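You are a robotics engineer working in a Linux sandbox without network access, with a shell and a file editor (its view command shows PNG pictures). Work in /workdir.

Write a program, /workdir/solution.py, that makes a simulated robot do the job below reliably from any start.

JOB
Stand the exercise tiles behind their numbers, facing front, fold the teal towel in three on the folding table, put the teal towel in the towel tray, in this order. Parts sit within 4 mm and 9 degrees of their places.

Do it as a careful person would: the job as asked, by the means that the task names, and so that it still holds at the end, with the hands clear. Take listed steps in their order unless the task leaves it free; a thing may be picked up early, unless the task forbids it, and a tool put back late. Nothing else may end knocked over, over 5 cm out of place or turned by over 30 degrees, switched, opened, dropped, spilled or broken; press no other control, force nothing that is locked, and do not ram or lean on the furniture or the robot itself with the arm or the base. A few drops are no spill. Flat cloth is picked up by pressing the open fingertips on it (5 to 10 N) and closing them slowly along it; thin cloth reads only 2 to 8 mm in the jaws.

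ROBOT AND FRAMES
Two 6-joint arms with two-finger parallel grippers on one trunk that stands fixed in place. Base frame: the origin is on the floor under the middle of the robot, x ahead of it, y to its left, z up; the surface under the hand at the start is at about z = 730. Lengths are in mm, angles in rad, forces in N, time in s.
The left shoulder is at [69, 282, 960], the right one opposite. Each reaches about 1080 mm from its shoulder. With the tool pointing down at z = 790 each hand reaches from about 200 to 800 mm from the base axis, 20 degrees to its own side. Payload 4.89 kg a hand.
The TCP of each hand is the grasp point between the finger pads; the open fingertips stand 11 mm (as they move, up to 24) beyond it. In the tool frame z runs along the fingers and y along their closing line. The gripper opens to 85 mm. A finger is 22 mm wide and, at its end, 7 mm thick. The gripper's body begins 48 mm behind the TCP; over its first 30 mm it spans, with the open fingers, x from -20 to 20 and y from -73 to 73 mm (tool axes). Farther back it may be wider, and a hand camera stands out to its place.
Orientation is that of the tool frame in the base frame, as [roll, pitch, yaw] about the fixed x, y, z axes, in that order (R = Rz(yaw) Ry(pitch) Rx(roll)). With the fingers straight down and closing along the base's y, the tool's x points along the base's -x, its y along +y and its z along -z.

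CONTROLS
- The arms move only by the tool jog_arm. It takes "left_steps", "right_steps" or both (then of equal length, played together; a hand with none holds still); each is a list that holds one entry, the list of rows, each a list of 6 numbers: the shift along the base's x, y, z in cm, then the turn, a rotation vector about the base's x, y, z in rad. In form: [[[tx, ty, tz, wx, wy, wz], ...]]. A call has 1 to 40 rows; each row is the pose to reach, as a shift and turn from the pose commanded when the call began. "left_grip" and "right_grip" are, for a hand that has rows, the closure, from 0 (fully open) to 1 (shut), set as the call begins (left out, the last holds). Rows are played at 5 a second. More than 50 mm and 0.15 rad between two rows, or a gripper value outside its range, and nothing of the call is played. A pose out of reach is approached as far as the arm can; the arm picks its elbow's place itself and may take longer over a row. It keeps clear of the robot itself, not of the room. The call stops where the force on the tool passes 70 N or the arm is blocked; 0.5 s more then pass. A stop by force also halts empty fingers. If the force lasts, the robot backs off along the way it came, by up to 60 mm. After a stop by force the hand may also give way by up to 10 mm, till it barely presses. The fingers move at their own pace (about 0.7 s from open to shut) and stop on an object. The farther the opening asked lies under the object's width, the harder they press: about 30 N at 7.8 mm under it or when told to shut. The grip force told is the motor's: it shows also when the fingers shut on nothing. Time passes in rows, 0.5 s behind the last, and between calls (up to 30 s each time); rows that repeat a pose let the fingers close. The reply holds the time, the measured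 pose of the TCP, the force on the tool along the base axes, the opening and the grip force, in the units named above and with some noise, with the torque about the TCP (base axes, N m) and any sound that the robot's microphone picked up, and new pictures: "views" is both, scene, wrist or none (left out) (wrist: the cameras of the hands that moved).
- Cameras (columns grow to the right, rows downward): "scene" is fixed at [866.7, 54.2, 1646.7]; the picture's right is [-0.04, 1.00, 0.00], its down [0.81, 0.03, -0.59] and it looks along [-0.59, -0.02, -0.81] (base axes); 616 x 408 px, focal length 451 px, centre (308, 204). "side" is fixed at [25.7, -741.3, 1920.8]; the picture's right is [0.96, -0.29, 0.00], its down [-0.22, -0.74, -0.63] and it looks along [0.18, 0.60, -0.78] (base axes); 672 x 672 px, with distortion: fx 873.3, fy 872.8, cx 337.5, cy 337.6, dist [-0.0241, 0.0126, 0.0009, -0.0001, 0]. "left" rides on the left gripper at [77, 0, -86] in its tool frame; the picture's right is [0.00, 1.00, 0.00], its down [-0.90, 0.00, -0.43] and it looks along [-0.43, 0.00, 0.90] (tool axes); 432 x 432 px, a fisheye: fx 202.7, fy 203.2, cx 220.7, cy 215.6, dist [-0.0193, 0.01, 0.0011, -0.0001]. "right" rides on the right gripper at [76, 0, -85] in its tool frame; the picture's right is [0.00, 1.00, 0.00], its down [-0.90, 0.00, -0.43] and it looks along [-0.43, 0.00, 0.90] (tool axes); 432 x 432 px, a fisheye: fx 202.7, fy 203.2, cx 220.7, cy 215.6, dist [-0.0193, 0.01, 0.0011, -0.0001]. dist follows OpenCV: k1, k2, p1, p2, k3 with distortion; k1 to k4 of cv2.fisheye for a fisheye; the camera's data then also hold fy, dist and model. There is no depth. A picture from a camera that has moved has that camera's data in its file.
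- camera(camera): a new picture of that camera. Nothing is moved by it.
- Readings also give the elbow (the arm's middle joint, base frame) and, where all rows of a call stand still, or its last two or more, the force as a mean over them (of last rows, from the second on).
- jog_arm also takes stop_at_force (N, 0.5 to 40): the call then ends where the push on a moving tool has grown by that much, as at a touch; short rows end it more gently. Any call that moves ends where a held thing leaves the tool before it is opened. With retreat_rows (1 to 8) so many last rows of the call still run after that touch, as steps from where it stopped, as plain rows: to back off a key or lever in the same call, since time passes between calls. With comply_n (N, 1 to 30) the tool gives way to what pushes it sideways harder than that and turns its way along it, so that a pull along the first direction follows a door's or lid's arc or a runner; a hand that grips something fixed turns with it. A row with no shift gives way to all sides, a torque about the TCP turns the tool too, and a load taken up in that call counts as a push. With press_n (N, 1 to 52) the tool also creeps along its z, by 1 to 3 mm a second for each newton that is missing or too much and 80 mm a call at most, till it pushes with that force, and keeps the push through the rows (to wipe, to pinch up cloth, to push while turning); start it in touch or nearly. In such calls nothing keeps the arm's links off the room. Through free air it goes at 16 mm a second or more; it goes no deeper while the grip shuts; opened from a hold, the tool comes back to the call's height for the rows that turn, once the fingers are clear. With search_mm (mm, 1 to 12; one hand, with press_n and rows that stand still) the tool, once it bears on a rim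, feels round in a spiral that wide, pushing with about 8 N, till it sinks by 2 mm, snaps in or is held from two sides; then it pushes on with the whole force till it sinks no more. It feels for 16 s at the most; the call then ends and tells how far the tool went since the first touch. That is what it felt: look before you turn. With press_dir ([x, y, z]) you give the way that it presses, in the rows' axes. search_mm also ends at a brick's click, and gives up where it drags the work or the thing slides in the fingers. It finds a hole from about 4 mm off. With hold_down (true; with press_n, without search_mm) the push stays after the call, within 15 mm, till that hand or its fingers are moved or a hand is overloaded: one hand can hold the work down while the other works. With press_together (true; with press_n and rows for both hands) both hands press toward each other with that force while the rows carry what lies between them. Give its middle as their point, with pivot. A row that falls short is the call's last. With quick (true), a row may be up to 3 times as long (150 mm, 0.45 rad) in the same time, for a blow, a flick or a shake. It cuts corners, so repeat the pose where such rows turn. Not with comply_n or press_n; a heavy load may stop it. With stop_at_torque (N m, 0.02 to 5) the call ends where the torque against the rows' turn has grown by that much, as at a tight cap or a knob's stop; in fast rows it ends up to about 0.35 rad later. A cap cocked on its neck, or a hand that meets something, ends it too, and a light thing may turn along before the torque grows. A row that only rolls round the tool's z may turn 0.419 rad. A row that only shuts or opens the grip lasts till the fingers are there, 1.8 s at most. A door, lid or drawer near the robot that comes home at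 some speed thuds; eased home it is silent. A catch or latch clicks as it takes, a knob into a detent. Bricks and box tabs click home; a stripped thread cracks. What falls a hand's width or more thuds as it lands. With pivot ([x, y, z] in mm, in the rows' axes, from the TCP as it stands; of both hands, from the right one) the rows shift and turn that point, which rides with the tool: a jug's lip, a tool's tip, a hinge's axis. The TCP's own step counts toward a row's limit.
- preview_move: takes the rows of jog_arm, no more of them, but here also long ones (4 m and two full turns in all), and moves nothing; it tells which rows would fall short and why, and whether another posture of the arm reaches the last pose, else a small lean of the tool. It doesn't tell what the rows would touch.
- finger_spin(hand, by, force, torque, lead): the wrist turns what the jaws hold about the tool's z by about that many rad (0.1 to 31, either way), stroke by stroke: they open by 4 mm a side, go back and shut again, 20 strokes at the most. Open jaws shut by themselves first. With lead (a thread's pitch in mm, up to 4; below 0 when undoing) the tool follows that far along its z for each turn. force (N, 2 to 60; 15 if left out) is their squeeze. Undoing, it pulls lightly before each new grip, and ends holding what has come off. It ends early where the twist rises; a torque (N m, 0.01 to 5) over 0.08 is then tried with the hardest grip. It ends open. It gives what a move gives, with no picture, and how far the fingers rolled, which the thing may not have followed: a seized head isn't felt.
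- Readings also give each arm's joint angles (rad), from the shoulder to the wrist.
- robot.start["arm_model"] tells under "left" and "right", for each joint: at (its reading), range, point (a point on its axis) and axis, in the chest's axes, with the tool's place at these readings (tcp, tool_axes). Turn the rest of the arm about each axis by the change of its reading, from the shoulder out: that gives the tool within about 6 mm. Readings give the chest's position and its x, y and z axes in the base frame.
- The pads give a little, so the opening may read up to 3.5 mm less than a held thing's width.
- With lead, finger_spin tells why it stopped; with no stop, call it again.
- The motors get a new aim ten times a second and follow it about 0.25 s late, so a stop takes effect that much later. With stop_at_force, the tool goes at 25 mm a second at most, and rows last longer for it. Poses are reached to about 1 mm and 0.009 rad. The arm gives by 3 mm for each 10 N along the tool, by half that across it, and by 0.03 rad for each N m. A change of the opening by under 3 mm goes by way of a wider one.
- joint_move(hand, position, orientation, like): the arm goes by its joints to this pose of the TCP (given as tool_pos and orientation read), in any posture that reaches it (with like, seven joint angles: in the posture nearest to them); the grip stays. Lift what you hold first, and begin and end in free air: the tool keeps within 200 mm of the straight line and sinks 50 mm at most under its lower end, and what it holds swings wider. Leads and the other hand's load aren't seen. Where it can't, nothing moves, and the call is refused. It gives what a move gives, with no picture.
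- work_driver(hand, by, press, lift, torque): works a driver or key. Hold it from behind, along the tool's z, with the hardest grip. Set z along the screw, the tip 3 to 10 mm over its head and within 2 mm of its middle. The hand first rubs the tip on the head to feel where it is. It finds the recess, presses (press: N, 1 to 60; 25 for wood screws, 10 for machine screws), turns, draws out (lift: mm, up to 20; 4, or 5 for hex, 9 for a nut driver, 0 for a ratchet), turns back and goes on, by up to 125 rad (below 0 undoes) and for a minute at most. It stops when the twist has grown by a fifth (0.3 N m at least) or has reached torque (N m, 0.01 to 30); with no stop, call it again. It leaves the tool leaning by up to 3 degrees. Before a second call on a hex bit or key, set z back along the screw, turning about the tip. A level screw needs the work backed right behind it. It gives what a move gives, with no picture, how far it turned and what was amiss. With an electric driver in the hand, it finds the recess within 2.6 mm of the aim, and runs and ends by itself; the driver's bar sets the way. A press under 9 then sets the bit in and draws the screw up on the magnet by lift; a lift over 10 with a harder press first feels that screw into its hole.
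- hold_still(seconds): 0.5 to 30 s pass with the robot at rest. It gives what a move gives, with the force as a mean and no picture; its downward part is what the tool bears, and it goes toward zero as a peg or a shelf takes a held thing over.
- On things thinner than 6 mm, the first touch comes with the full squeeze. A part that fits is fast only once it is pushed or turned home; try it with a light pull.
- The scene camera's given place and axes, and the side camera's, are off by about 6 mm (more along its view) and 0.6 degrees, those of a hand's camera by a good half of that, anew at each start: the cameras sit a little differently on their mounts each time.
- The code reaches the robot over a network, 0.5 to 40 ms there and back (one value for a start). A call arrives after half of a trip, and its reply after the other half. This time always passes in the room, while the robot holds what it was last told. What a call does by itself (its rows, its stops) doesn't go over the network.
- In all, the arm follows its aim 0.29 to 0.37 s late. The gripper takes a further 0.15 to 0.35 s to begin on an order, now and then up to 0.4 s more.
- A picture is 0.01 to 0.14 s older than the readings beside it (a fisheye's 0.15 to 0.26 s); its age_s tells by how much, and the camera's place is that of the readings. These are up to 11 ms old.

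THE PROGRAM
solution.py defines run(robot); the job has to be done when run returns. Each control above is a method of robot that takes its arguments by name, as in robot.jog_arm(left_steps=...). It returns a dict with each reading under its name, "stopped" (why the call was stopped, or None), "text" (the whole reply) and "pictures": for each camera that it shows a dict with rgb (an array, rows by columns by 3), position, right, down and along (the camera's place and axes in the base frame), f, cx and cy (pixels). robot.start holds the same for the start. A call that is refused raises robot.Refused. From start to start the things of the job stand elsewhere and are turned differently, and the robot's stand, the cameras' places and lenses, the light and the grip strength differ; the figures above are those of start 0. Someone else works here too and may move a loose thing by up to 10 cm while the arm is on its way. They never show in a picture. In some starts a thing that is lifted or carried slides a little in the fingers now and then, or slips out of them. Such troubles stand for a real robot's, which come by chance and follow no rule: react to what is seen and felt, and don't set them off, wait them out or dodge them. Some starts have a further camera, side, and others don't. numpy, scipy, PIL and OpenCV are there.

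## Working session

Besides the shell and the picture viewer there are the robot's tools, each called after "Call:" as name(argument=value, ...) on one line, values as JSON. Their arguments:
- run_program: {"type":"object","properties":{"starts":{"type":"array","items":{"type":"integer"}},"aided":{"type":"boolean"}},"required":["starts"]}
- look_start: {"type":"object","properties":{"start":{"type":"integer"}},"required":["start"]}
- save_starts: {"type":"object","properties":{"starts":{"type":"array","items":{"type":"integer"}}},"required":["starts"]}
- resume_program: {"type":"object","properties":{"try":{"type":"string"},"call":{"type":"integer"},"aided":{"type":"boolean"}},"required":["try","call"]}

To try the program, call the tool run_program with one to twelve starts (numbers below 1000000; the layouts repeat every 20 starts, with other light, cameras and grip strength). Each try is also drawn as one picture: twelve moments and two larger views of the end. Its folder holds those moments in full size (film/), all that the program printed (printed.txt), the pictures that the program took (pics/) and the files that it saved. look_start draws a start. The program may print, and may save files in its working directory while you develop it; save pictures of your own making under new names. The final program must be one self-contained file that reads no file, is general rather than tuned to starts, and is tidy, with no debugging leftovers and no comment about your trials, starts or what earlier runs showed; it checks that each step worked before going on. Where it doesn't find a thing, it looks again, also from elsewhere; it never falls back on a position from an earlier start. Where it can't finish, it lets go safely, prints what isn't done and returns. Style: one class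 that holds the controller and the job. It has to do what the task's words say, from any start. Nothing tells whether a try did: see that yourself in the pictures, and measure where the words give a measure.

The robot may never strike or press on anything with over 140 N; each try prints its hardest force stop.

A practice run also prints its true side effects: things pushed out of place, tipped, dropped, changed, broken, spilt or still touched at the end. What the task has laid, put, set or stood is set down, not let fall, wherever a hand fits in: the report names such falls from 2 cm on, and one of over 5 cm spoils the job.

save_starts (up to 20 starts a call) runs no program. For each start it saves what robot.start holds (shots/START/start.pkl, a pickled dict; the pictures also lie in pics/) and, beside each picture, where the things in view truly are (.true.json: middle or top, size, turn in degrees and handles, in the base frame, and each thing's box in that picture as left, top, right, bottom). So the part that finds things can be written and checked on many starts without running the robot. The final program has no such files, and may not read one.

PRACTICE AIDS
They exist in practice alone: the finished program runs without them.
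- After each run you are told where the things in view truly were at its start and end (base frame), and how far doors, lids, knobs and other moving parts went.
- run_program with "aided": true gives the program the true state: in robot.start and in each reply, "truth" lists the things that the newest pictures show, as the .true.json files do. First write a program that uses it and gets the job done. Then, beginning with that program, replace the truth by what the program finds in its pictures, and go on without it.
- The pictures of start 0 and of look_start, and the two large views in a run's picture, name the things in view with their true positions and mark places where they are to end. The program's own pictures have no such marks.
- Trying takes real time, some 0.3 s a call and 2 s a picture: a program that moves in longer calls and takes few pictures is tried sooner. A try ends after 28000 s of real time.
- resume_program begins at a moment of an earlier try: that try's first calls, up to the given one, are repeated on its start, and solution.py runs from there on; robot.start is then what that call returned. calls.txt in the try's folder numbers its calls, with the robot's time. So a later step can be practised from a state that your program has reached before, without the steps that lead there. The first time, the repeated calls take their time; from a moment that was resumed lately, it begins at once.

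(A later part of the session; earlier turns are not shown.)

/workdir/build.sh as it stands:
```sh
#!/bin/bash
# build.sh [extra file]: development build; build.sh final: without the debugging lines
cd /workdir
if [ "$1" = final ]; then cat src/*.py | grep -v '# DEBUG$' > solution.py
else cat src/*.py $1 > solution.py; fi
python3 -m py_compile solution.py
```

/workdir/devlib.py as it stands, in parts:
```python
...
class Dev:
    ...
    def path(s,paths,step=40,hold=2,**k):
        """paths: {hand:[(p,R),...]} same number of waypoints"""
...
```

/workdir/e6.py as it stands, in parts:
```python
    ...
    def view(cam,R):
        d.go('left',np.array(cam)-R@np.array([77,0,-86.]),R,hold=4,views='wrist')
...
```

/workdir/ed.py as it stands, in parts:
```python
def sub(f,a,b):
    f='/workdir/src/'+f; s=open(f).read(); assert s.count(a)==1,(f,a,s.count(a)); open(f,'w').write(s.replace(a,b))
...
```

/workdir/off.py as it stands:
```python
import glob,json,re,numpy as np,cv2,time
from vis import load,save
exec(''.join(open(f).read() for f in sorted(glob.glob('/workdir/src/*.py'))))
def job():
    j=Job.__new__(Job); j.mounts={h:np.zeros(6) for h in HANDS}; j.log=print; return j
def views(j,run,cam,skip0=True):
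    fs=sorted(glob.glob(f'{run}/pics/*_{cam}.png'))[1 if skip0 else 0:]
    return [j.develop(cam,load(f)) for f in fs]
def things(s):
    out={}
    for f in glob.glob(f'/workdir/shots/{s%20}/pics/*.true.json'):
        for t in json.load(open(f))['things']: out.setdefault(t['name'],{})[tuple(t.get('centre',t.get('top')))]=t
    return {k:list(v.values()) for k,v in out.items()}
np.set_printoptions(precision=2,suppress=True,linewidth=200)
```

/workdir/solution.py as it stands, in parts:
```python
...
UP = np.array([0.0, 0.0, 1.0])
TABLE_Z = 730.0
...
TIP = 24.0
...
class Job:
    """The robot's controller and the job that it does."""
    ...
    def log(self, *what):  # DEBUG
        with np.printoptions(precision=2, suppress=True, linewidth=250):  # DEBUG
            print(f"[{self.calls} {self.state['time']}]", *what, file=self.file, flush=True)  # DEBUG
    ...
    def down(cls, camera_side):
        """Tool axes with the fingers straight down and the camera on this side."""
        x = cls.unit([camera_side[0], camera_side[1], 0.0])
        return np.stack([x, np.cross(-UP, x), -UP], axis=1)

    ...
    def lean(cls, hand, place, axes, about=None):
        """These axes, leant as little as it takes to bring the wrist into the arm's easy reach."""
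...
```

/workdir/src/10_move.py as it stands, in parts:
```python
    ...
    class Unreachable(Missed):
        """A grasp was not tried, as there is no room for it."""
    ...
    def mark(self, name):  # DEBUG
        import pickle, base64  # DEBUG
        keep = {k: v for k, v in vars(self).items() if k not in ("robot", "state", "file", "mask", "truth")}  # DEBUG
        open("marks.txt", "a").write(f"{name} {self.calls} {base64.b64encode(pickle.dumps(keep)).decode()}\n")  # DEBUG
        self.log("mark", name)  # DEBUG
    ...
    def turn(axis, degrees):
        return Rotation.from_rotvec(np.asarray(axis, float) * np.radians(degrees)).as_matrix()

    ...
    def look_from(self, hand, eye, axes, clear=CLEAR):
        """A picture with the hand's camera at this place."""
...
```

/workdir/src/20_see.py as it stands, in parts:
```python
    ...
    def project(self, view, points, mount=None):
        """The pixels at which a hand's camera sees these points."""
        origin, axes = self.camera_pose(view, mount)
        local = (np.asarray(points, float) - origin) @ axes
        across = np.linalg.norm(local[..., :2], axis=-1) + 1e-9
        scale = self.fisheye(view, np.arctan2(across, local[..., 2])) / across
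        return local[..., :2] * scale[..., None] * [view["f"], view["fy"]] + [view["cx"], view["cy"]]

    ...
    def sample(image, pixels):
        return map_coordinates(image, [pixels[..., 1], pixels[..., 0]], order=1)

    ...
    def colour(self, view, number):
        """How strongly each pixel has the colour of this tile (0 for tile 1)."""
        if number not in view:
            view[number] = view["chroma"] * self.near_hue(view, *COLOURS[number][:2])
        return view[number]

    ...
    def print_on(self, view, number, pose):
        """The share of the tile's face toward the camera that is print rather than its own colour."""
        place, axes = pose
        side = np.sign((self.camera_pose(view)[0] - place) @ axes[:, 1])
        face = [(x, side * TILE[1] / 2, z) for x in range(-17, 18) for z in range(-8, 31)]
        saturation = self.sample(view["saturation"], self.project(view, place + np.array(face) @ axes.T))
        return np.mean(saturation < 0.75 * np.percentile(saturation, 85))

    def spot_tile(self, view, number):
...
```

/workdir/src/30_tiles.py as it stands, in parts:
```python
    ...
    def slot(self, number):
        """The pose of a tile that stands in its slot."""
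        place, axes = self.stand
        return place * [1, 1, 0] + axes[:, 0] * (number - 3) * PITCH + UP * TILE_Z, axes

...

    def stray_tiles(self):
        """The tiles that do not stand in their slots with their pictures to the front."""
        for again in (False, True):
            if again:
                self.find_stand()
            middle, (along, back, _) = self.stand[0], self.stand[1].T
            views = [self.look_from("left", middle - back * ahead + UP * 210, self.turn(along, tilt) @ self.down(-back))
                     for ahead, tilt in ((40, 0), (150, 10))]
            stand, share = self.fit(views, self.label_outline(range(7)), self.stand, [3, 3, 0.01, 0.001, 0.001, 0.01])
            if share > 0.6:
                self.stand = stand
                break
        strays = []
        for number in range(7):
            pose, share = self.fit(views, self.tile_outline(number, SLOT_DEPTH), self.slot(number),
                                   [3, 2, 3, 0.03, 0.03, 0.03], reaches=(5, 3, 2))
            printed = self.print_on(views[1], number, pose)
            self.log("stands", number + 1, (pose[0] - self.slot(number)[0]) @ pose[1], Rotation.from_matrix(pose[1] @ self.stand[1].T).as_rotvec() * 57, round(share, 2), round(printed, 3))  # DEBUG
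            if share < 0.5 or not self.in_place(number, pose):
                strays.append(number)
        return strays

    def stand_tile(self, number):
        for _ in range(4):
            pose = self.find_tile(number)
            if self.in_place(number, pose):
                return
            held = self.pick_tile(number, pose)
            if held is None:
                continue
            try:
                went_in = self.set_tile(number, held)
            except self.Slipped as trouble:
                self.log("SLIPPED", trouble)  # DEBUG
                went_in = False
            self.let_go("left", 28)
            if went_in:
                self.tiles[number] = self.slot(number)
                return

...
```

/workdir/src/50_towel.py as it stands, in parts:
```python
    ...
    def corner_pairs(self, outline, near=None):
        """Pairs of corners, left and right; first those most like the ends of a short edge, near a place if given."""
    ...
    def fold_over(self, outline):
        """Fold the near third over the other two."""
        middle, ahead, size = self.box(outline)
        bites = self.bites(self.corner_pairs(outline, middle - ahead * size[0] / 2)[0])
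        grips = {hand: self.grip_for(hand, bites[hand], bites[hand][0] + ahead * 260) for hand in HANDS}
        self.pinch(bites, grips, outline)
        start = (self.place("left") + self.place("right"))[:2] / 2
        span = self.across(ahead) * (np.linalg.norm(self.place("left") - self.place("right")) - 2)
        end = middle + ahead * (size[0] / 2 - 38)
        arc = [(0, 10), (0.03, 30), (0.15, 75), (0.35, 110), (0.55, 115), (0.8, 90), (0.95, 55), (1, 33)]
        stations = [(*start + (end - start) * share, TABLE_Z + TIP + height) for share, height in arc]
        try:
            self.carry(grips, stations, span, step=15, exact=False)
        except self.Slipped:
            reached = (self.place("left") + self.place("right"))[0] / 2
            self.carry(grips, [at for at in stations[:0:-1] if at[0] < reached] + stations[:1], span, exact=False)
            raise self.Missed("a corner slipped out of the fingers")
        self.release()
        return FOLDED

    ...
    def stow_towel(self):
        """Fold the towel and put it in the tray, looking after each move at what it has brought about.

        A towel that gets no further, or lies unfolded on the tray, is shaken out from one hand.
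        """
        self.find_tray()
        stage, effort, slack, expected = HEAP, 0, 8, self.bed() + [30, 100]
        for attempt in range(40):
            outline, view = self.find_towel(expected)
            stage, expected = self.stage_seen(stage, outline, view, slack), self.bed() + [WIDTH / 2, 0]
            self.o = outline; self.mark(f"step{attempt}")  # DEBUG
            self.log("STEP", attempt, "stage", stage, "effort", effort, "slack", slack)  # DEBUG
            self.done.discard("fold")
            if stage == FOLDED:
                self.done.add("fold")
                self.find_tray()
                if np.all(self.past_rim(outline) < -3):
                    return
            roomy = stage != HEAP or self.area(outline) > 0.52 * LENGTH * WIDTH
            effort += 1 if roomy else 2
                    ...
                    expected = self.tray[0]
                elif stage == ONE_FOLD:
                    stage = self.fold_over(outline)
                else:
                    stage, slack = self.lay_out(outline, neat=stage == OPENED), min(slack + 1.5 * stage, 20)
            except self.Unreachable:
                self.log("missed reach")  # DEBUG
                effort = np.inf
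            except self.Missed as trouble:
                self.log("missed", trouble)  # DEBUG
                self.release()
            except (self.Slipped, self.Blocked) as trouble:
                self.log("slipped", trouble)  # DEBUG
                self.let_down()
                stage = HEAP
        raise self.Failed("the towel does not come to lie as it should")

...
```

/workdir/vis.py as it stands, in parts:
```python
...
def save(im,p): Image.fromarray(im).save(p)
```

View /workdir/start0/pics/000_scene.png

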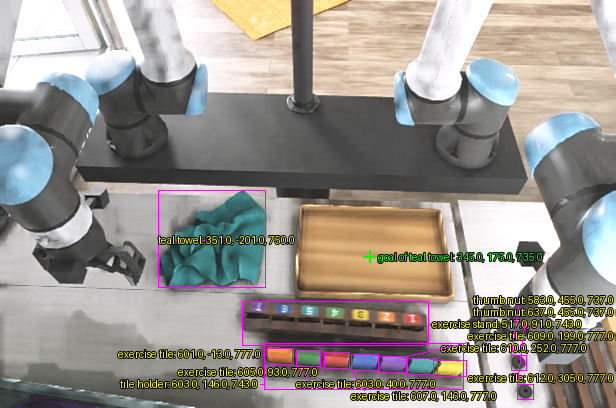

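```bash
cd /workdir; grep -n "stands 1" -B8 runs/034_start289/log.txt | cut -c1-150 | head -30; ls runs/034_start289/pics | head -100 | tr '\n' ' '; cat mont.py
```

```text
218-[149 238.2]   jog l [517.4   9.3 804.4] F[ 0.9  0.9 -1.3] w8.2 g35.8 stopped in row 5 (left hand): the force on the tool changed by as much as was
219-[149 238.2] in [ 1.62 -0.26  1.3 ]
220-[150 240.1]   jog l [516.6   8.7 804.3] F[-0.1   0.18 -0.03] w27.7 g0.0 
221-[151 241.2]   jog l [516.9   8.8 859.2] F[ 0.8  0.8 -0.3] w27.7 g0.1 
222-[152 245.0]   jog l [552.6 173.5 879.5] F[-0.11  0.32 -0.02] w27.7 g0.0 
223-[153 245.0]   look left
224-[154 247.1]   jog l [456.7 170.1 895.8] F[-0.31  0.13  0.09] w27.7 g0.0 
225-[155 247.1]   look left
226:[155 247.1] stands 1 [ 1.08 -0.75  0.39] [-1.31  1.1  -1.62] 0.89 0.205
--
434-[289 504.8]   jog l [ 418.5  274.6 1014.5] F[-0.16  0.13 -0.08] w34.0 g0.1 
435-[290 504.8]   look left
436-[290 504.8] tray? [343. 274.] [1. 0.] [242. 336.] 0.980052446443777
437-[290 504.8] tray (array([343., 274.]), array([1., 0.])) front 191.0
438-[291 507.6]   jog l [551.6 173.3 881.2] F[ 0.61 -0.34 -0.03] w34.0 g0.1 
439-[292 507.6]   look left
440-[293 509.6]   jog l [455.  167.7 894.6] F[-0.45  0.03  0.  ] w34.0 g0.1 
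441-[294 509.6]   look left
442:[294 509.6] stands 1 [ 2.36 -1.81  1.28] [-2.12  2.32 -2.12] 0.89 0.221
000_left.json 000_left.png 000_right.json 000_right.png 000_scene.json 000_scene.png 000_side.json 000_side.png 004_left.json 004_left.png 006_left.json 006_left.png 009_left.json 009_left.png 011_left.json 011_left.png 014_left.json 014_left.png 016_left.json 016_left.png 019_left.json 019_left.png 026_left.json 026_left.png 040_left.json 040_left.png 042_left.json 042_left.png 050_left.json 050_left.png 065_left.json 065_left.png 067_left.json 067_left.png 075_left.json 075_left.png 092_left.json 092_left.png 094_left.json 094_left.png 103_left.json 103_left.png 117_left.json 117_left.png 119_left.json 119_left.png 126_left.json 126_left.png 139_left.json 139_left.png 141_left.json 141_left.png 148_left.json 148_left.png 161_left.json 161_left.png 163_left.json 163_left.png 170_left.json 170_left.png 184_left.json 184_left.png 186_left.json 186_left.png 188_left.json 188_left.png 190_left.json 190_left.png 192_left.json 192_left.png 194_left.json 194_left.png 197_left.json 197_left.png 199_left.json 199_left.png 201_left.json 201_left.png 203_left.json 203_left.png 208_left.json 208_left.png 224_left.json 224_left.png 227_left.json 227_left.png 231_left.json 231_left.png 247_left.json 247_left.png 249_left.json 249_left.png 254_left.json 254_left.png 265_left.json 265_left.png 267_left.json 267_left.png 269_left.json 269_left.png import sys
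from PIL import Image, ImageDraw
def mont(files,out,cols=3,size=None):
    ims=[Image.open(f).convert('RGB') for f in files]
    if size: ims=[im.resize((size,int(im.height*size/im.width)),Image.LANCZOS) for im in ims]
    w=max(i.width for i in ims);h=max(i.height for i in ims)
    W=Image.new('RGB',(w*min(cols,len(ims)),h*((len(ims)+cols-1)//cols)))
    for k,im in enumerate(ims):
        ImageDraw.Draw(im).text((3,3),files[k].split('/')[-1],fill=(255,0,0))
        W.paste(im,(w*(k%cols),h*(k//cols)))
    W.save(out)
if __name__=='__main__':
    mont(sys.argv[4:],sys.argv[1],int(sys.argv[2]),int(sys.argv[3]) or None)
```

```bash
cd /workdir; python3 - <<'EOF'
from PIL import Image
a=Image.open('runs/034_start289/pics/186_left.png').crop((70,40,370,240)).resize((900,600),Image.LANCZOS)
b=Image.open('runs/034_start289/pics/000_side.png').resize((600,600))
W=Image.new('RGB',(1500,600));W.paste(a,(0,0));W.paste(b,(900,0));W.save('pics/m.png')
EOF
```

```text
(no output)
```

View /workdir/pics/m.png

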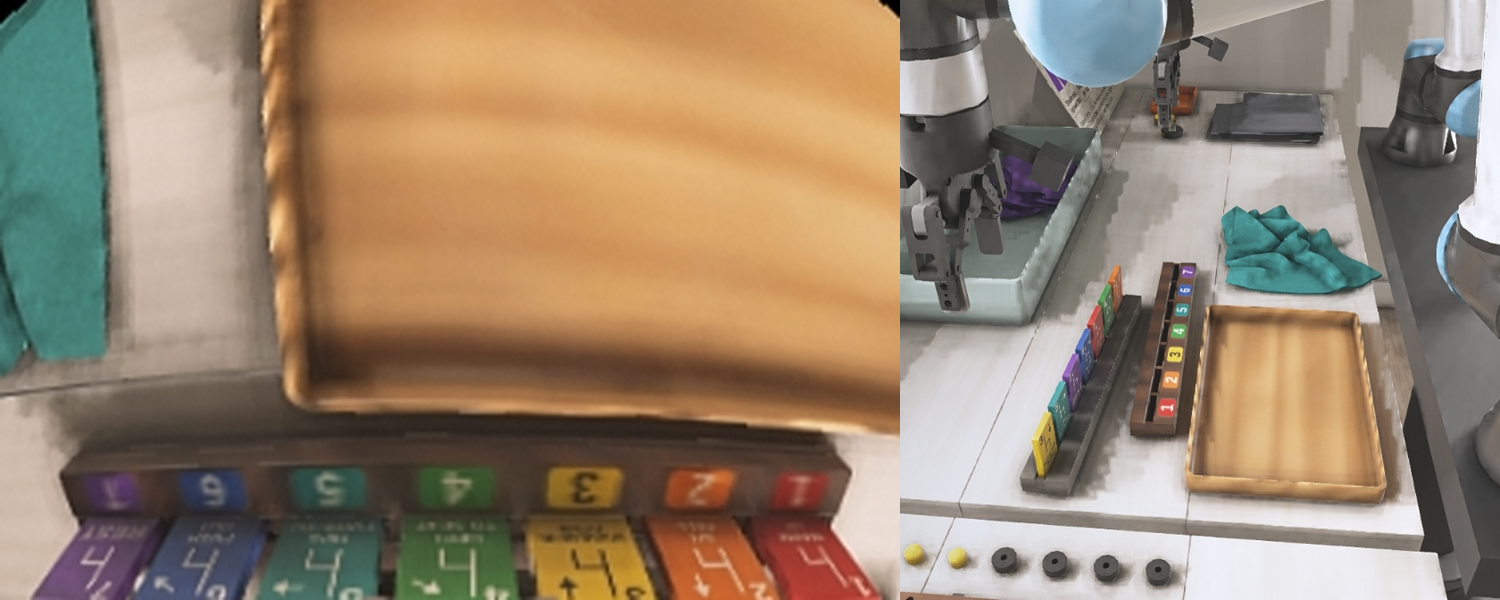

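```bash
cd /workdir; ./build.sh empty.py; cat > t27.py <<'EOF'
import glob,re,numpy as np,collections
from solution import *
from numpy import array
out=[]
for f in sorted(glob.glob('runs/02[3-9]*/log.txt')+glob.glob('runs/03*/log.txt')):
    k=0
    for l in open(f):
        m=re.search(r"\] hang \[.*?\] (\{.*\}) ",l)
        if m:
            b=eval(re.sub(r'array\(\[([^\]]*)\]\)',lambda x:'array(['+x[1]+'])',m[1]))
            for h,(p,inw) in b.items():
                inw=np.r_[inw,0]; inw/=np.linalg.norm(inw)
                ax=Job.down(np.cross(UP,inw)); le=Job.lean(h,np.r_[p,TABLE_Z+TIP],ax,inw)
                d=np.degrees(np.arccos(np.clip(-le[2,2],-1,1)))
                if d>1: out.append((round(d),f.split('/')[1],k,h,p.round().tolist()))
            k+=1
for o in sorted(out): print(o)
EOF
python3 t27.py | tail -40; grep -h -i "force" runs/035_start18/printed.txt | head; ls runs/035_start18
```

```text
(9, '023_start17', 3, 'right', [335.0, -521.0])
(9, '026_start24', 0, 'right', [222.0, -211.0])
(9, '027_start4', 0, 'right', [220.0, -213.0])
(9, '027_start4', 10, 'left', [323.0, -459.0])
(9, '027_start4', 11, 'left', [322.0, -458.0])
(9, '027_start5', 10, 'right', [320.0, -475.0])
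(9, '035_start4', 3, 'left', [269.0, -474.0])
(9, '035_start4', 7, 'left', [358.0, -440.0])
(12, '023_start17', 6, 'right', [311.0, -361.0])
(12, '027_start12', 1, 'right', [335.0, -343.0])
(12, '027_start3', 6, 'right', [312.0, -341.0])
(12, '034_start102', 2, 'right', [331.0, -504.0])
(12, '035_start13', 2, 'right', [277.0, -271.0])
(12, '035_start18', 11, 'right', [316.0, -343.0])
(12, '035_start4', 0, 'right', [219.0, -216.0])
(12, '035_start5', 5, 'right', [353.0, -393.0])
(12, '035_start6', 14, 'right', [351.0, -431.0])
(15, '023_start17', 4, 'right', [331.0, -518.0])
(15, '027_start12', 3, 'left', [563.0, -352.0])
(15, '027_start5', 4, 'left', [559.0, -364.0])
(15, '027_start9', 4, 'left', [525.0, -392.0])
(18, '027_start18', 11, 'right', [292.0, -386.0])
(18, '027_start5', 5, 'left', [565.0, -367.0])
(18, '027_start8', 2, 'left', [555.0, -391.0])
(18, '027_start8', 4, 'right', [329.0, -365.0])
(18, '034_start102', 3, 'right', [321.0, -493.0])
(18, '035_start18', 4, 'right', [322.0, -381.0])
(21, '027_start13', 10, 'right', [313.0, -532.0])
(21, '027_start5', 12, 'left', [317.0, -494.0])
(21, '027_start5', 13, 'left', [318.0, -495.0])
(21, '027_start6', 8, 'right', [309.0, -441.0])
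(21, '027_start8', 3, 'right', [319.0, -368.0])
(21, '034_start244', 0, 'right', [193.0, -242.0])
(21, '034_start244', 1, 'right', [193.0, -242.0])
(21, '034_start244', 2, 'right', [192.0, -242.0])
(27, '027_start0', 3, 'left', [559.0, -436.0])
(27, '035_start18', 8, 'right', [327.0, -390.0])
(33, '035_start4', 4, 'left', [525.0, -455.0])
(36, '035_start5', 3, 'left', [604.0, -384.0])
(36, '035_start6', 5, 'right', [293.0, -435.0])
calls.txt
film
film.png
log.txt
marks.txt
pics
printed.txt
solution.py
```

```bash
cd /workdir; cat runs/02[3-9]*/log.txt runs/03*/log.txt | grep -E "\] tile [0-9]" | awk '{print $NF}' | sort -n | head -12 | tr '\n' ' '; echo; cat runs/02[3-9]*/log.txt runs/03*/log.txt | grep -E "\] tile [0-9]" | wc -l;  cat runs/02[3-9]*/log.txt runs/03*/log.txt | grep -E "\] check" | awk '{print $NF}' | sort -n | head -8 | tr '\n' ' '; echo; cat ed.py; cat t16.py; cat t20.py
```

```text
0.5 0.5 0.5 0.5 0.5 0.5 0.5 0.5 0.5 0.5 0.5357142857142857 0.5416666666666666 
190
0.6 0.625 0.7 0.85 0.85 0.85 0.85 0.875 
def sub(f,a,b):
    f='/workdir/src/'+f; s=open(f).read(); assert s.count(a)==1,(f,a,s.count(a)); open(f,'w').write(s.replace(a,b))
def cut(f,a,b,new=''):
    """replace from marker a up to marker b (None: the end)"""
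    f='/workdir/src/'+f; s=open(f).read(); i=s.index(a); k=len(s) if b is None else s.index(b,i+1); open(f,'w').write(s[:i]+new+s[k:])
import re,sys,glob,numpy as np
for pat in sys.argv[1:]:
  for d in sorted(glob.glob('runs/'+pat)):
    L=open(d+'/log.txt').read().split('\n'); out=[]
    held=[l for l in L if '] held' in l]; big=[]
    for l in held:
        m=re.search(r'held \[([^\]]*)\] ([-\d.e]+) ([\d.]+)',l); v=np.array(m.group(1).split(),float)
        if np.abs(v).max()>2 or abs(float(m.group(2)))>3 or float(m.group(3))<0.7: big.append((v[0].round(1),v[2].round(1),round(float(m.group(2)),1),round(float(m.group(3)),1)))
    tow=[re.sub(r' +',' ',m.group(1))+'/'+m.group(2) for l in L for m in [re.search(r'\] towel \[.*\] \[.*\] \[(.*)\] \d+ ([\d.]+)',l)] if m]
    tow=['x'.join(str(round(float(v))) for v in t.split('/')[0].split())+'/'+t.split('/')[1][1:4] for t in tow]
    ev=[l[:90] for l in L if re.search('missed|slipped|SLIPPED|left the tool',l)]
    F=max((np.linalg.norm(np.array(f.split(),float)) for l in L for f in re.findall(r'F\[([^\]]*)\]',l)),default=0)
    print(d[5:],'slots',len(held),'checks',sum('] check' in l for l in L),'slides',[tuple(map(float,b)) for b in big],'Fmax',round(F,1),tow[1:],ev)
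from off import *
import sys
from multiprocessing import Pool
def one(d):
    s=int(re.search(r'(\d+)$',d).group(1))
    j=job(); j.log=lambda *a:None; j.tiles={}
    v=j.develop('left',load(f'{d}/pics/000_left.png'))
    st=j.spot_stand(v)
    if st is None: return s,None
    j.stand=st
    hs=[];sh=[]
    for n in range(7):
        pts=st[0]+(np.array([((n-3)*PITCH+x,-LABEL_AHEAD+y,0) for x in (-11,-10,10,11) for y in (-5,0,5)]))@st[1].T
        px=j.project(v,pts).round().astype(int).clip(0,431)
        h=v['hue'][px[:,1],px[:,0]]
        h=(h-COLOURS[n][0]+180)%360-180
        hs.append((np.median(h),np.median(v['saturation'][px[:,1],px[:,0]]),np.median(v['chroma'][px[:,1],px[:,0]])))
        sh.append(j.spot_tile(v,n)[1])
    return s,hs,sh
if __name__=='__main__':
    ds=sorted(glob.glob('shots/*'))+['runs/028_start102']
    R=Pool(4).map(one,ds)
    print('no stand',[r[0] for r in R if r[1] is None])
    R=[r for r in R if r[1] is not None]
    H=np.array([r[1] for r in R]); S=np.array([r[2] for r in R])
    for n in range(7):
        print(n+1,COLOURS[n],'hue',np.percentile(H[:,n,0],[0,2,50,98,100]),'sat',np.percentile(H[:,n,1],[0,2,50]),'chr',np.percentile(H[:,n,2],[0,2,50]),'tile found',(S[:,n]>0.5).mean())
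    print([r for r in R if r[0]==102])
```

```bash
cd /workdir; for f in runs/02[3-9]*/log.txt runs/03*/log.txt; do grep -E "\] tile [0-9]" $f | awk -v f=$f '$NF<0.8{print f, $0}' | cut -c1-130; done
```

```text
runs/034_start232/log.txt [13 22.6] tile 1 None 0.5
runs/034_start232/log.txt [37 61.5] tile 2 [632.75  81.73 777.  ] 0.5416666666666666
runs/034_start232/log.txt [39 63.3] tile 2 None 0.5
runs/034_start232/log.txt [43 71.0] tile 2 None 0.5
runs/034_start232/log.txt [47 78.8] tile 2 [632.55  84.6  777.  ] 0.5833333333333334
runs/034_start232/log.txt [49 80.5] tile 2 None 0.5
runs/034_start244/log.txt [427 734.8] tile 1 None 0.5
runs/034_start244/log.txt [433 744.1] tile 2 None 0.5
runs/034_start244/log.txt [437 751.8] tile 2 None 0.5
runs/034_start244/log.txt [441 759.4] tile 2 None 0.5
runs/034_start244/log.txt [445 766.9] tile 2 [747.22 573.4  776.9 ] 0.5357142857142857
runs/034_start244/log.txt [447 770.9] tile 2 None 0.5
runs/034_start244/log.txt [451 778.0] tile 2 None 0.5
```

```bash
cd /workdir; cat > /tmp/ed3.py <<'EOF'
import sys; sys.path.insert(0,'/workdir')
from ed import *
sub('20_see.py','''        saturation = self.sample(view["saturation"], self.project(view, place + np.array(face) @ axes.T))
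        return np.mean(saturation < 0.75 * np.percentile(saturation, 85))
''','''        colour = self.sample(self.colour(view, number), self.project(view, place + np.array(face) @ axes.T))
        return np.mean(colour < 0.75 * np.median(colour))
''')
sub('30_tiles.py','''    def stray_tiles(self):
''','''    def faces_back(self, number, pose):
        """Whether a tile shows clearly more print from behind than from the front."""
        place, axes = pose
        front, back = (self.print_on(self.look_from("left", place + axes @ [0, side * 120, 170], self.down(axes[:, 0])),
                                     number, pose) for side in (-1, 1))
        self.log("faces", number + 1, front, back)  # DEBUG
        return back > 2 * front + 0.02

    def stray_tiles(self):
''')
sub('30_tiles.py','''            printed = self.print_on(views[1], number, pose)
''','')
sub('30_tiles.py','round(printed, 3))  # DEBUG','round(self.print_on(views[1], number, pose), 3))  # DEBUG')
sub('30_tiles.py','''                strays.append(number)
        return strays
''','''                strays.append(number)
            elif self.print_on(views[1], number, pose) < 0.04 and self.faces_back(number, pose):
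                self.tiles[number] = pose[0], self.turn(UP, 180) @ pose[1]
                strays.append(number)
        return strays
''')
sub('50_towel.py','''        bites = self.bites(self.corner_pairs(outline, middle - ahead * size[0] / 2)[0])
''','''        pairs = self.corner_pairs(outline, middle - ahead * size[0] / 2)
        if not pairs:
            raise self.Unreachable("the towel shows no corners")
        bites = self.bites(pairs[0])
''')
sub('50_towel.py','for attempt in range(40):','for _ in range(40):')
sub('50_towel.py','''            self.o = outline; self.mark(f"step{attempt}")  # DEBUG
            self.log("STEP", attempt,''','''            self.o = outline; self.mark(f"step{_}")  # DEBUG
            self.log("STEP", _,''')
sub('50_towel.py','''            except self.Missed as trouble:
                self.log("missed", trouble)  # DEBUG''','''            except self.Missed:
                self.log("missed", __import__("sys").exc_info()[1])  # DEBUG''')
sub('50_towel.py','''            except (self.Slipped, self.Blocked) as trouble:
                self.log("slipped", trouble)  # DEBUG''','''            except (self.Slipped, self.Blocked):
                self.log("slipped", __import__("sys").exc_info()[1])  # DEBUG''')
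sub('30_tiles.py','''            except self.Slipped as trouble:
                self.log("SLIPPED", trouble)  # DEBUG''','''            except self.Slipped:
                self.log("SLIPPED", __import__("sys").exc_info()[1])  # DEBUG''')
EOF
python3 /tmp/ed3.py
cat > x8.py <<'EOF'
class Turned(Job):
    """development only: stands two tiles the wrong way round, to practise the facing check"""
    wrong = {2, 4}
    def pick_tile(self, number, pose):
        if number in self.wrong:
            self.wrong = self.wrong - {number}
            pose = pose[0], self.turn(UP, 180) @ pose[1]
            self.log("INJECT turned", number + 1)
        return Job.pick_tile(self, number, pose)
    def stow_towel(self):
        for n in range(7): self.faces_back(n, self.slot(n))
def run(robot):
    Turned(robot).run()
EOF
./build.sh x8.py
```

```text
(no output)
```

Call:
run_program(starts=[7,11], aided=true)

```text
start 7: the program ran to its end; ended at 401 s after 248 calls; force stops 0; side effects: none; picture: runs/037_start7/film.png
truly, at the start (base frame, mm): exercise stand middle [625.0, 194.0, 743.0], turned -88.0 degrees; exercise tile middle [716.0, 154.0, 777.0], turned -90.0 degrees; exercise tile middle [715.0, 48.0, 777.0], turned -90.0 degrees; exercise tile middle [717.0, 366.0, 777.0], turned -90.0 degrees; exercise tile middle [715.0, 101.0, 777.0], turned -90.0 degrees; exercise tile middle [717.0, 313.0, 777.0], turned -90.0 degrees; exercise tile middle [716.0, 207.0, 777.0], turned -90.0 degrees; exercise tile middle [716.0, 260.0, 777.0], turned -90.0 degrees; teal towel middle [451.0, -151.0, 750.0], its own corners [[449.0, -177.0, 733.0], [518.0, -253.0, 737.0], [536.0, -31.0, 743.0], [272.0, -91.0, 733.0]], 33% lying open; folding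 table top [685.0, -295.0, 730.0], turned -90.0 degrees; towel tray top [445.0, 225.0, 735.0], turned -90.0 degrees; thumb nut middle [629.0, 505.0, 737.0], turned -90.0 degrees; thumb nut middle [683.0, 505.0, 737.0], turned -90.0 degrees; thumb nut middle [575.0, 505.0, 737.0], turned -90.0 degrees; thumb nut middle [737.0, 505.0, 737.0], turned -90.0 degrees; keeper strip middle [700.0, 564.0, 746.0], turned -90.0 degrees
truly, at the end (base frame, mm): exercise stand middle [623.0, 188.0, 743.0], turned -88.0 degrees; exercise tile middle [622.0, 348.0, 777.0], turned -88.0 degrees; exercise tile middle [623.0, 294.0, 777.0], turned -88.0 degrees; exercise tile middle [625.0, 241.0, 777.0], turned 92.0 degrees; exercise tile middle [627.0, 188.0, 777.0], turned -88.0 degrees; exercise tile middle [630.0, 135.0, 777.0], turned -88.0 degrees; exercise tile middle [631.0, 81.0, 777.0], turned -88.0 degrees; exercise tile middle [634.0, 29.0, 777.0], turned -88.0 degrees; teal towel middle [451.0, -151.0, 750.0], its own corners [[449.0, -177.0, 733.0], [518.0, -253.0, 737.0], [536.0, -31.0, 743.0], [272.0, -91.0, 733.0]], 33% lying open; folding table top [685.0, -295.0, 730.0], turned -90.0 degrees; towel tray top [445.0, 225.0, 735.0], turned -90.0 degrees; thumb nut middle [575.0, 505.0, 737.0], turned -90.0 degrees; thumb nut middle [629.0, 505.0, 737.0], turned -90.0 degrees; folded grey shorts middle [471.0, -810.0, 754.0], turned -89.0 degrees; folded grey shorts middle [463.0, -813.0, 738.0], turned -91.0 degrees; thumb nut middle [683.0, 505.0, 737.0], turned -90.0 degrees
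Not done: fold the towel in three.

start 11: the program ran to its end; ended at 331 s after 192 calls; force stops 0; side effects: none; picture: runs/037_start11/film.png
truly, at the start (base frame, mm): exercise stand middle [539.0, -2.0, 743.0], turned -98.0 degrees; exercise tile middle [651.0, 32.0, 777.0], turned -94.0 degrees; exercise tile middle [643.0, -73.0, 777.0], turned -94.0 degrees; exercise tile middle [666.0, 244.0, 777.0], turned -94.0 degrees; exercise tile middle [647.0, -21.0, 777.0], turned -94.0 degrees; exercise tile middle [662.0, 191.0, 777.0], turned -94.0 degrees; exercise tile middle [655.0, 85.0, 777.0], turned -94.0 degrees; exercise tile middle [659.0, 138.0, 777.0], turned -94.0 degrees; teal towel middle [351.0, -251.0, 750.0], its own corners [[349.0, -277.0, 733.0], [418.0, -353.0, 737.0], [436.0, -131.0, 743.0], [172.0, -191.0, 733.0]], 33% lying open; folding table top [585.0, -395.0, 730.0], turned -90.0 degrees; towel tray top [345.0, 125.0, 735.0], turned -90.0 degrees; tile holder middle [651.0, 85.0, 743.0], turned -94.0 degrees; thumb nut middle [583.0, 405.0, 737.0], turned -90.0 degrees; thumb nut middle [529.0, 405.0, 737.0], turned -90.0 degrees; thumb nut middle [637.0, 405.0, 737.0], turned -90.0 degrees; thumb nut middle [475.0, 405.0, 737.0], turned -90.0 degrees
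truly, at the end (base frame, mm): exercise stand middle [538.0, -2.0, 743.0], turned -98.0 degrees; exercise tile middle [565.0, 154.0, 777.0], turned -98.0 degrees; exercise tile middle [557.0, 101.0, 777.0], turned -98.0 degrees; exercise tile middle [551.0, 49.0, 777.0], turned 82.0 degrees; exercise tile middle [542.0, -4.0, 777.0], turned -98.0 degrees; exercise tile middle [535.0, -56.0, 777.0], turned 82.0 degrees; exercise tile middle [527.0, -109.0, 777.0], turned -99.0 degrees; exercise tile middle [520.0, -161.0, 777.0], turned -98.0 degrees; teal towel middle [351.0, -251.0, 750.0], its own corners [[349.0, -277.0, 733.0], [418.0, -353.0, 737.0], [436.0, -131.0, 743.0], [172.0, -191.0, 733.0]], 33% lying open; folding table top [585.0, -395.0, 730.0], turned -90.0 degrees; towel tray top [345.0, 125.0, 735.0], turned -90.0 degrees; keeper strip middle [600.0, 560.0, 746.0], turned -90.0 degrees; keeper strip middle [600.0, 512.0, 746.0], turned -90.0 degrees; thumb nut middle [475.0, 405.0, 737.0], turned -90.0 degrees; side rail middle [600.0, 605.0, 747.0], turned -90.0 degrees; keeper strip middle [600.0, 464.0, 746.0], turned -90.0 degrees
Not done: fold the towel in three.
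```

```bash
cd /workdir; for s in 7 11; do grep -E "faces|stands|INJECT|over slot" runs/037_start$s/log.txt | cut -c1-120; echo; done
```

```text
[21 35.0] over slot 1 stand [-0.22  0.55 -0.  ] 1.0
[41 66.1] over slot 2 stand [ 0.04 -0.28 -0.  ] 1.0
[51 80.8] INJECT turned 3
[59 101.3] over slot 3 stand [ 0.13  0.07 -0.  ] 1.0
[78 129.5] over slot 4 stand [ 0.58 -0.53 -0.  ] 1.0
[90 147.1] INJECT turned 5
[98 167.7] over slot 5 stand [ 0.29 -0.29 -0.  ] 1.0
[117 196.1] over slot 6 stand [-0.25 -0.23 -0.  ] 1.0
[136 225.3] over slot 7 stand [-0.13 -0.13 -0.  ] 1.0
[150 245.6] stands 1 [ 1.31 -0.3  -0.98] [-1.83  1.   -0.81] 0.88 0.074
[150 245.6] stands 2 [-1.04 -0.6  -0.63] [ 1.22  1.48 -0.02] 0.93 0.077
[150 245.6] stands 3 [-0.1   0.37 -1.42] [ 0.16 -0.39 -0.45] 0.88 0.078
[150 245.6] stands 4 [ 0.23 -0.56 -0.17] [-0.07 -0.82 -0.43] 0.86 0.182
[150 245.6] stands 5 [ 0.39 -0.24 -0.64] [-0.61  0.12  0.73] 0.86 0.058
[150 245.6] stands 6 [ 0.18 -1.5   0.58] [-1.18  0.65  0.1 ] 1.0 0.135
[150 245.6] stands 7 [ 0.24 -0.26 -0.32] [0.52 0.43 0.56] 0.89 0.084
[154 253.2] faces 1 0.15384615384615385 0.0
[158 259.4] faces 2 0.11282051282051282 0.0
[162 265.7] faces 3 0.04468864468864469 0.17435897435897435
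[166 271.7] faces 4 0.147985347985348 0.04395604395604396
[170 277.8] faces 5 0.005128205128205128 0.1443223443223443
[174 283.7] faces 6 0.1824175824175824 0.09597069597069598
[178 290.1] faces 7 0.13992673992673993 0.021245421245421246
[182 296.0] stands 1 [ 0.69 -0.16 -1.37] [-1.14  1.12 -0.83] 0.88 0.052
[182 296.0] stands 2 [-1.42 -0.27 -1.09] [ 0.44  1.44 -0.23] 0.95 0.11
[182 296.0] stands 3 [ 0.   -0.06 -1.38] [-0.39  0.35 -0.83] 0.88 0.116
[182 296.0] stands 4 [ 0.46 -0.78  0.06] [-0.78 -0.53 -1.07] 0.88 0.138
[182 296.0] stands 5 [ 0.02 -0.56  0.1 ] [-0.25  0.35  0.42] 0.86 0.012
[186 303.3] faces 5 0.008791208791208791 0.14505494505494507
[186 303.3] stands 6 [-0.67 -1.9   0.64] [-0.61  0.88  0.67] 1.0 0.157
[186 303.3] stands 7 [ 0.09 -0.29 -0.37] [0.71 0.69 0.56] 0.89 0.092
[215 352.5] over slot 5 stand [-0.45 -1.84 -0.  ] 0.9791666666666666
[228 370.1] over slot 5 stand [ 5.74 -0.68  0.  ] 0.9791666666666666
[246 396.5] stands 1 [-0.18 -0.07 -0.51] [-0.87  1.44 -0.46] 0.86 0.067
[246 396.5] stands 2 [-2.47  0.27 -1.48] [0.42 1.78 0.2 ] 0.96 0.058
[246 396.5] stands 3 [-0.09  0.39 -1.28] [-0.75  0.11 -1.04] 0.84 0.08
[246 396.5] stands 4 [ 0.17 -0.17 -0.58] [-0.47 -0.79  0.02] 0.89 0.137
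[246 396.5] stands 5 [ 0.47  0.51 -0.89] [-0.86  0.85  0.48] 0.88 0.128
[246 396.5] stands 6 [ 0.77 -0.81 -0.05] [-0.09  0.14  0.71] 1.0 0.141
[246 396.5] stands 7 [ 0.43 -0.2  -0.01] [0.47 1.19 0.18] 0.88 0.08

[21 34.7] over slot 1 stand [-0.15  0.17 -0.  ] 1.0
[40 65.6] over slot 2 stand [-0.08 -0.17 -0.  ] 1.0
[52 84.4] INJECT turned 3
[61 107.6] over slot 3 stand [-0.18 -0.09  0.  ] 1.0
[83 140.9] over slot 4 stand [ 0.32  0.09 -0.  ] 1.0
[95 160.2] INJECT turned 5
[103 182.7] over slot 5 stand [ 0.28 -0.3  -0.  ] 1.0
[126 219.2] over slot 6 stand [-0.07  0.11 -0.  ] 1.0
[145 252.4] over slot 7 stand [-0.03 -0.12 -0.  ] 1.0
[158 273.1] stands 1 [-0.17  0.72 -1.28] [-0.34  0.49 -1.12] 0.86 0.063
[158 273.1] stands 2 [-0.6   0.08 -0.95] [-0.19  0.77 -0.54] 0.95 0.069
[158 273.1] stands 3 [-1.11  1.75 -0.99] [ 0.29  0.33 -0.91] 0.64 0.144
[158 273.1] stands 4 [0.81 0.02 0.35] [-0.58 -0.43 -0.78] 0.78 0.182
[158 273.1] stands 5 [ 0.89  0.09 -0.69] [-0.39  0.6   0.26] 0.89 0.042
[158 273.1] stands 6 [ 1.09 -1.35 -0.28] [0.47 2.19 0.5 ] 0.91 0.166
[158 273.1] stands 7 [ 1.18 -0.47 -0.79] [0.55 0.99 0.35] 0.88 0.108
[162 280.9] faces 1 0.15384615384615385 0.0
[166 287.1] faces 2 0.03956043956043956 0.0
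[170 293.7] faces 3 0.06373626373626373 0.18461538461538463
[174 299.8] faces 4 0.19853479853479852 0.10989010989010989
[178 306.0] faces 5 0.0 0.1619047619047619
[182 312.6] faces 6 0.19706959706959706 0.12527472527472527
[186 319.0] faces 7 0.18681318681318682 0.16336996336996337
[190 325.2] stands 1 [ 0.99  0.39 -0.5 ] [-0.61  0.62 -0.94] 0.84 0.094
[190 325.2] stands 2 [-0.57 -0.07 -0.28] [0.46 0.68 0.01] 0.91 0.092
[190 325.2] stands 3 [-0.3   1.41  0.3 ] [ 0.4  -0.37 -0.76] 0.79 0.175
[190 325.2] stands 4 [ 1.13 -0.06  0.5 ] [-1.48 -0.65 -1.1 ] 0.89 0.215
[190 325.2] stands 5 [ 0.34 -0.43  0.59] [-0.21  0.66  0.36] 0.88 0.105
[190 325.2] stands 6 [-0.48 -2.12  0.71] [1.42 2.35 1.08] 0.96 0.194
[190 325.2] stands 7 [-0.19 -1.08  0.56] [0.83 0.97 0.77] 0.89 0.109
```

```bash
cd /workdir; sed -n '/^\[186 /,/^\[243 /p' runs/037_start7/log.txt | cut -c1-175 | grep -v "stands"; cat off.py | head -40
```

```text
[186 303.3]   look left
[186 303.3] faces 5 0.008791208791208791 0.14505494505494507
[187 304.3]   jog r [ 450.2 -560.  1059.9] F[-1.3 -0.2 -0.1] w85.4 g0.1 
[188 308.1]   jog l [656.1 193.3 955.1] F[-0.24 -0.13 -0.15] w27.8 g0.1 
[189 308.1]   look left
[190 311.8]   jog l [606.8 175.2 865.1] F[-0.03  0.07  0.17] w27.8 g0.0 
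[191 311.8]   look left
[192 316.0]   jog l [660.4 195.2 937.5] F[-0.12  0.06 -0.08] w27.8 g0.0 
[193 316.0]   look left
[194 317.7]   jog l [686.  195.4 867.3] F[ 0.07 -0.13 -0.36] w27.8 g0.1 
[195 317.7]   look left
[196 321.5]   jog l [606.2 209.6 863.6] F[-0.37  0.06 -0.17] w27.8 g0.2 
[197 321.5]   look left
[197 321.5] stand [628.69 193.77 756.  ] [ 0.05 -1.   -0.  ] 0.9839285714285714 [ -1.44  -0.52 -11.91  -0.15   0.59  -0.15]
[198 325.2]   jog l [617.7 429.8 863.3] F[-0.1   0.66  0.08] w27.8 g0.0 
[199 325.2]   look left
[199 325.2] tile 1 [621.99 351.89 777.  ] 1.0
[200 327.0]   jog l [620.9 377.1 862.3] F[ 0.27 -0.35  0.35] w27.8 g0.0 
[201 327.0]   look left
[201 327.0] tile 2 [623.67 299.42 777.  ] 1.0
[202 328.9]   jog l [623.8 321.3 865.1] F[-0.01 -0.21  0.22] w27.8 g0.1 
[203 328.9]   look left
[203 328.9] tile 3 [626.04 246.03 777.  ] 1.0
[204 330.7]   jog l [624.7 272.3 865.4] F[ 0.   -0.13  0.02] w27.8 g0.0 
[205 330.7]   look left
[205 330.7] tile 4 [627.99 193.3  777.  ] 1.0
[206 336.7]   jog l [635.2  63.  864.2] F[-0.16 -0.02 -0.03] w27.8 g0.0 
[207 336.7]   look left
[207 336.7] tile 5 [630.82 140.73 777.  ] 1.0
[208 338.4]   jog l [629.4 140.5 848.3] F[-0.03  0.34 -0.32] w31.5 g0.0 
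[209 338.4]   look left
[209 338.4] check [-0.02  0.52 -0.  ] 0.9
[210 341.4]   jog l [631.5 139.  802.2] F[ 0.4  1.  -0.4] w31.5 g0.1 
[211 342.6]   jog l [630.9 141.1 802.4] F[-0.03 -0.07 -0.07] w31.5 g0.2 
[212 344.9]   jog l [630.9 141.  802.4] F[0.26 0.02 0.01] w7.9 g34.8 
[213 346.1]   jog l [630.8 140.9 835.2] F[ 0.8 -1.1 -0.7] w7.9 g34.8 
[214 352.5]   jog l [630.9 140.7 833.9] F[-0.37  0.25 -0.21] w7.9 g35.0 
[215 352.5]   look left
[215 352.5] over slot 5 stand [-0.45 -1.84 -0.  ] 0.9791666666666666
[215 352.5] held [-3.09  0.   -0.85] -13.775469838577296 1.0 at [630.71 144.14 809.36] [([631.0, 141.0, 808.0], 0)]
[216 354.3]   jog l [629.3 140.8 823.3] F[ 0.17 -0.15 -0.36] w7.9 g35.0 
[217 356.4]   jog l [629.5 141.2 813.7] F[ 0.5 -0.2 -0.4] w7.9 g34.9 stopped in row 8 (left hand): the force on the tool changed by as much as was asked; the commanded pose no
[218 357.6]   jog l [629.3 141.2 813.6] F[0.56 1.36 3.02] w7.9 g34.8 
[218 357.6]    gap [-2.75  0.62 12.03] 0.4536803358601569
[219 359.0]   jog l [629.2 140.9 813.7] F[1.29 1.69 2.95] w7.9 g34.7 
[219 359.0]    gap [-2.45  0.51 12.13] 1.1969175172709248
[220 360.4]   jog l [629.6 140.1 813.5] F[-0.23  2.32  2.94] w7.9 g34.7 
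[220 360.4]    gap [-1.76  0.75 11.94] -0.2952114310239682
[221 361.8]   jog l [629.7 139.8 813.6] F[-0.55  3.78  2.34] w7.9 g35.2 
[221 361.8]    gap [-1.64  0.78 12.04] -0.5535381359521535
[222 363.2]   jog l [629.5 138.6 813.8] F[-0.4   3.98  2.48] w7.9 g34.2 
[222 363.2]    gap [-0.45  0.53 12.25] -0.3952319448560009
[223 364.7]   jog l [628.8 137.4 813.6] F[0.27 3.54 2.67] w7.9 g34.8 
[223 364.7]    gap [ 0.72 -0.1  12.05] 0.255674223788687
[224 366.1]   jog l [629.2 136.6 813.8] F[-0.69  4.07  2.02] w7.9 g34.5 
[224 366.1]    gap [ 1.41  0.15 12.26] -0.6812469993872554
[225 367.5]   jog l [628.3 134.8 813.7] F[-0.1   3.03  1.93] w7.9 g34.9 
[225 367.5]    gap [ 3.36 -0.83 12.15] -0.1355687924721995
[225 367.5] in [ 3.36 -0.83 12.15]
[226 368.5]   jog l [628.9 134.2 827.8] F[ 0.  -0.2  0. ] w7.9 g34.5 
[227 370.1]   jog l [629.7 143.8 834. ] F[ 0.11 -0.35 -0.13] w7.9 g34.9 
[228 370.1]   look left
[228 370.1] over slot 5 stand [ 5.74 -0.68  0.  ] 0.9791666666666666
[228 370.1] held [ 3.47  0.   -0.46] 9.806123754036355 1.0 at [629.88 138.03 810.61] [([630.0, 138.0, 809.0], 14)]
[229 371.9]   jog l [627.3 134.5 822.7] F[-0.18  0.27 -0.42] w7.9 g34.7 
[230 374.3]   jog l [630.1 134.3 807.8] F[-1.5  0.4 -0.5] w7.9 g34.6 
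[231 375.5]   jog l [630.  134.3 804.5] F[-0.16  0.04 -0.36] w7.9 g34.6 
[231 375.5]    gap [-2.07  1.38  3.61] 0.010743479542510245
[232 376.7]   jog l [630.1 135.6 803. ] F[-1.4  0.6 -0.1] w7.9 g35.1 stopped in row 3 (left hand): the force on the tool changed by as much as was asked; the commanded pose no
[232 376.7] in [-1.78  1.62  2.04]
[233 378.7]   jog l [630.1 135.5 803. ] F[-0.09  0.04 -0.1 ] w27.6 g0.1 
[234 379.7]   jog l [630.  135.2 857.3] F[-0.4 -0.2 -0.8] w27.6 g0.1 
[235 381.3]   jog l [626.  163.2 864.4] F[-0.19  0.32 -0.1 ] w27.6 g0.0 
[236 381.3]   look left
[236 381.3] tile 6 None 0.5
[237 385.1]   jog l [714.9 192.6 953.3] F[-0.07  0.03  0.09] w27.6 g0.1 
[238 385.1]   look left
[239 388.9]   jog l [627.2 160.5 865.9] F[ 0.15  0.22 -0.06] w27.6 g0.1 
[240 388.9]   look left
[240 388.9] tile 6 [630.51  81.98 777.  ] 1.0
[241 390.7]   jog l [631.6 110.6 864.9] F[-0.15 -0.42 -0.1 ] w27.6 g0.0 
[242 390.7]   look left
[242 390.7] tile 7 [633.15  29.14 777.  ] 1.0
[243 394.5]   jog l [662.3 190.1 877.6] F[ 0.31 -0.06 -0.27] w27.6 g0.1 
import glob,json,re,numpy as np,cv2,time
from vis import load,save
exec(''.join(open(f).read() for f in sorted(glob.glob('/workdir/src/*.py'))))
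def job():
    j=Job.__new__(Job); j.mounts={h:np.zeros(6) for h in HANDS}; j.log=print; return j
def views(j,run,cam,skip0=True):
    fs=sorted(glob.glob(f'{run}/pics/*_{cam}.png'))[1 if skip0 else 0:]
    return [j.develop(cam,load(f)) for f in fs]
def things(s):
    out={}
    for f in glob.glob(f'/workdir/shots/{s%20}/pics/*.true.json'):
        for t in json.load(open(f))['things']: out.setdefault(t['name'],{})[tuple(t.get('centre',t.get('top')))]=t
    return {k:list(v.values()) for k,v in out.items()}
np.set_printoptions(precision=2,suppress=True,linewidth=200)
```

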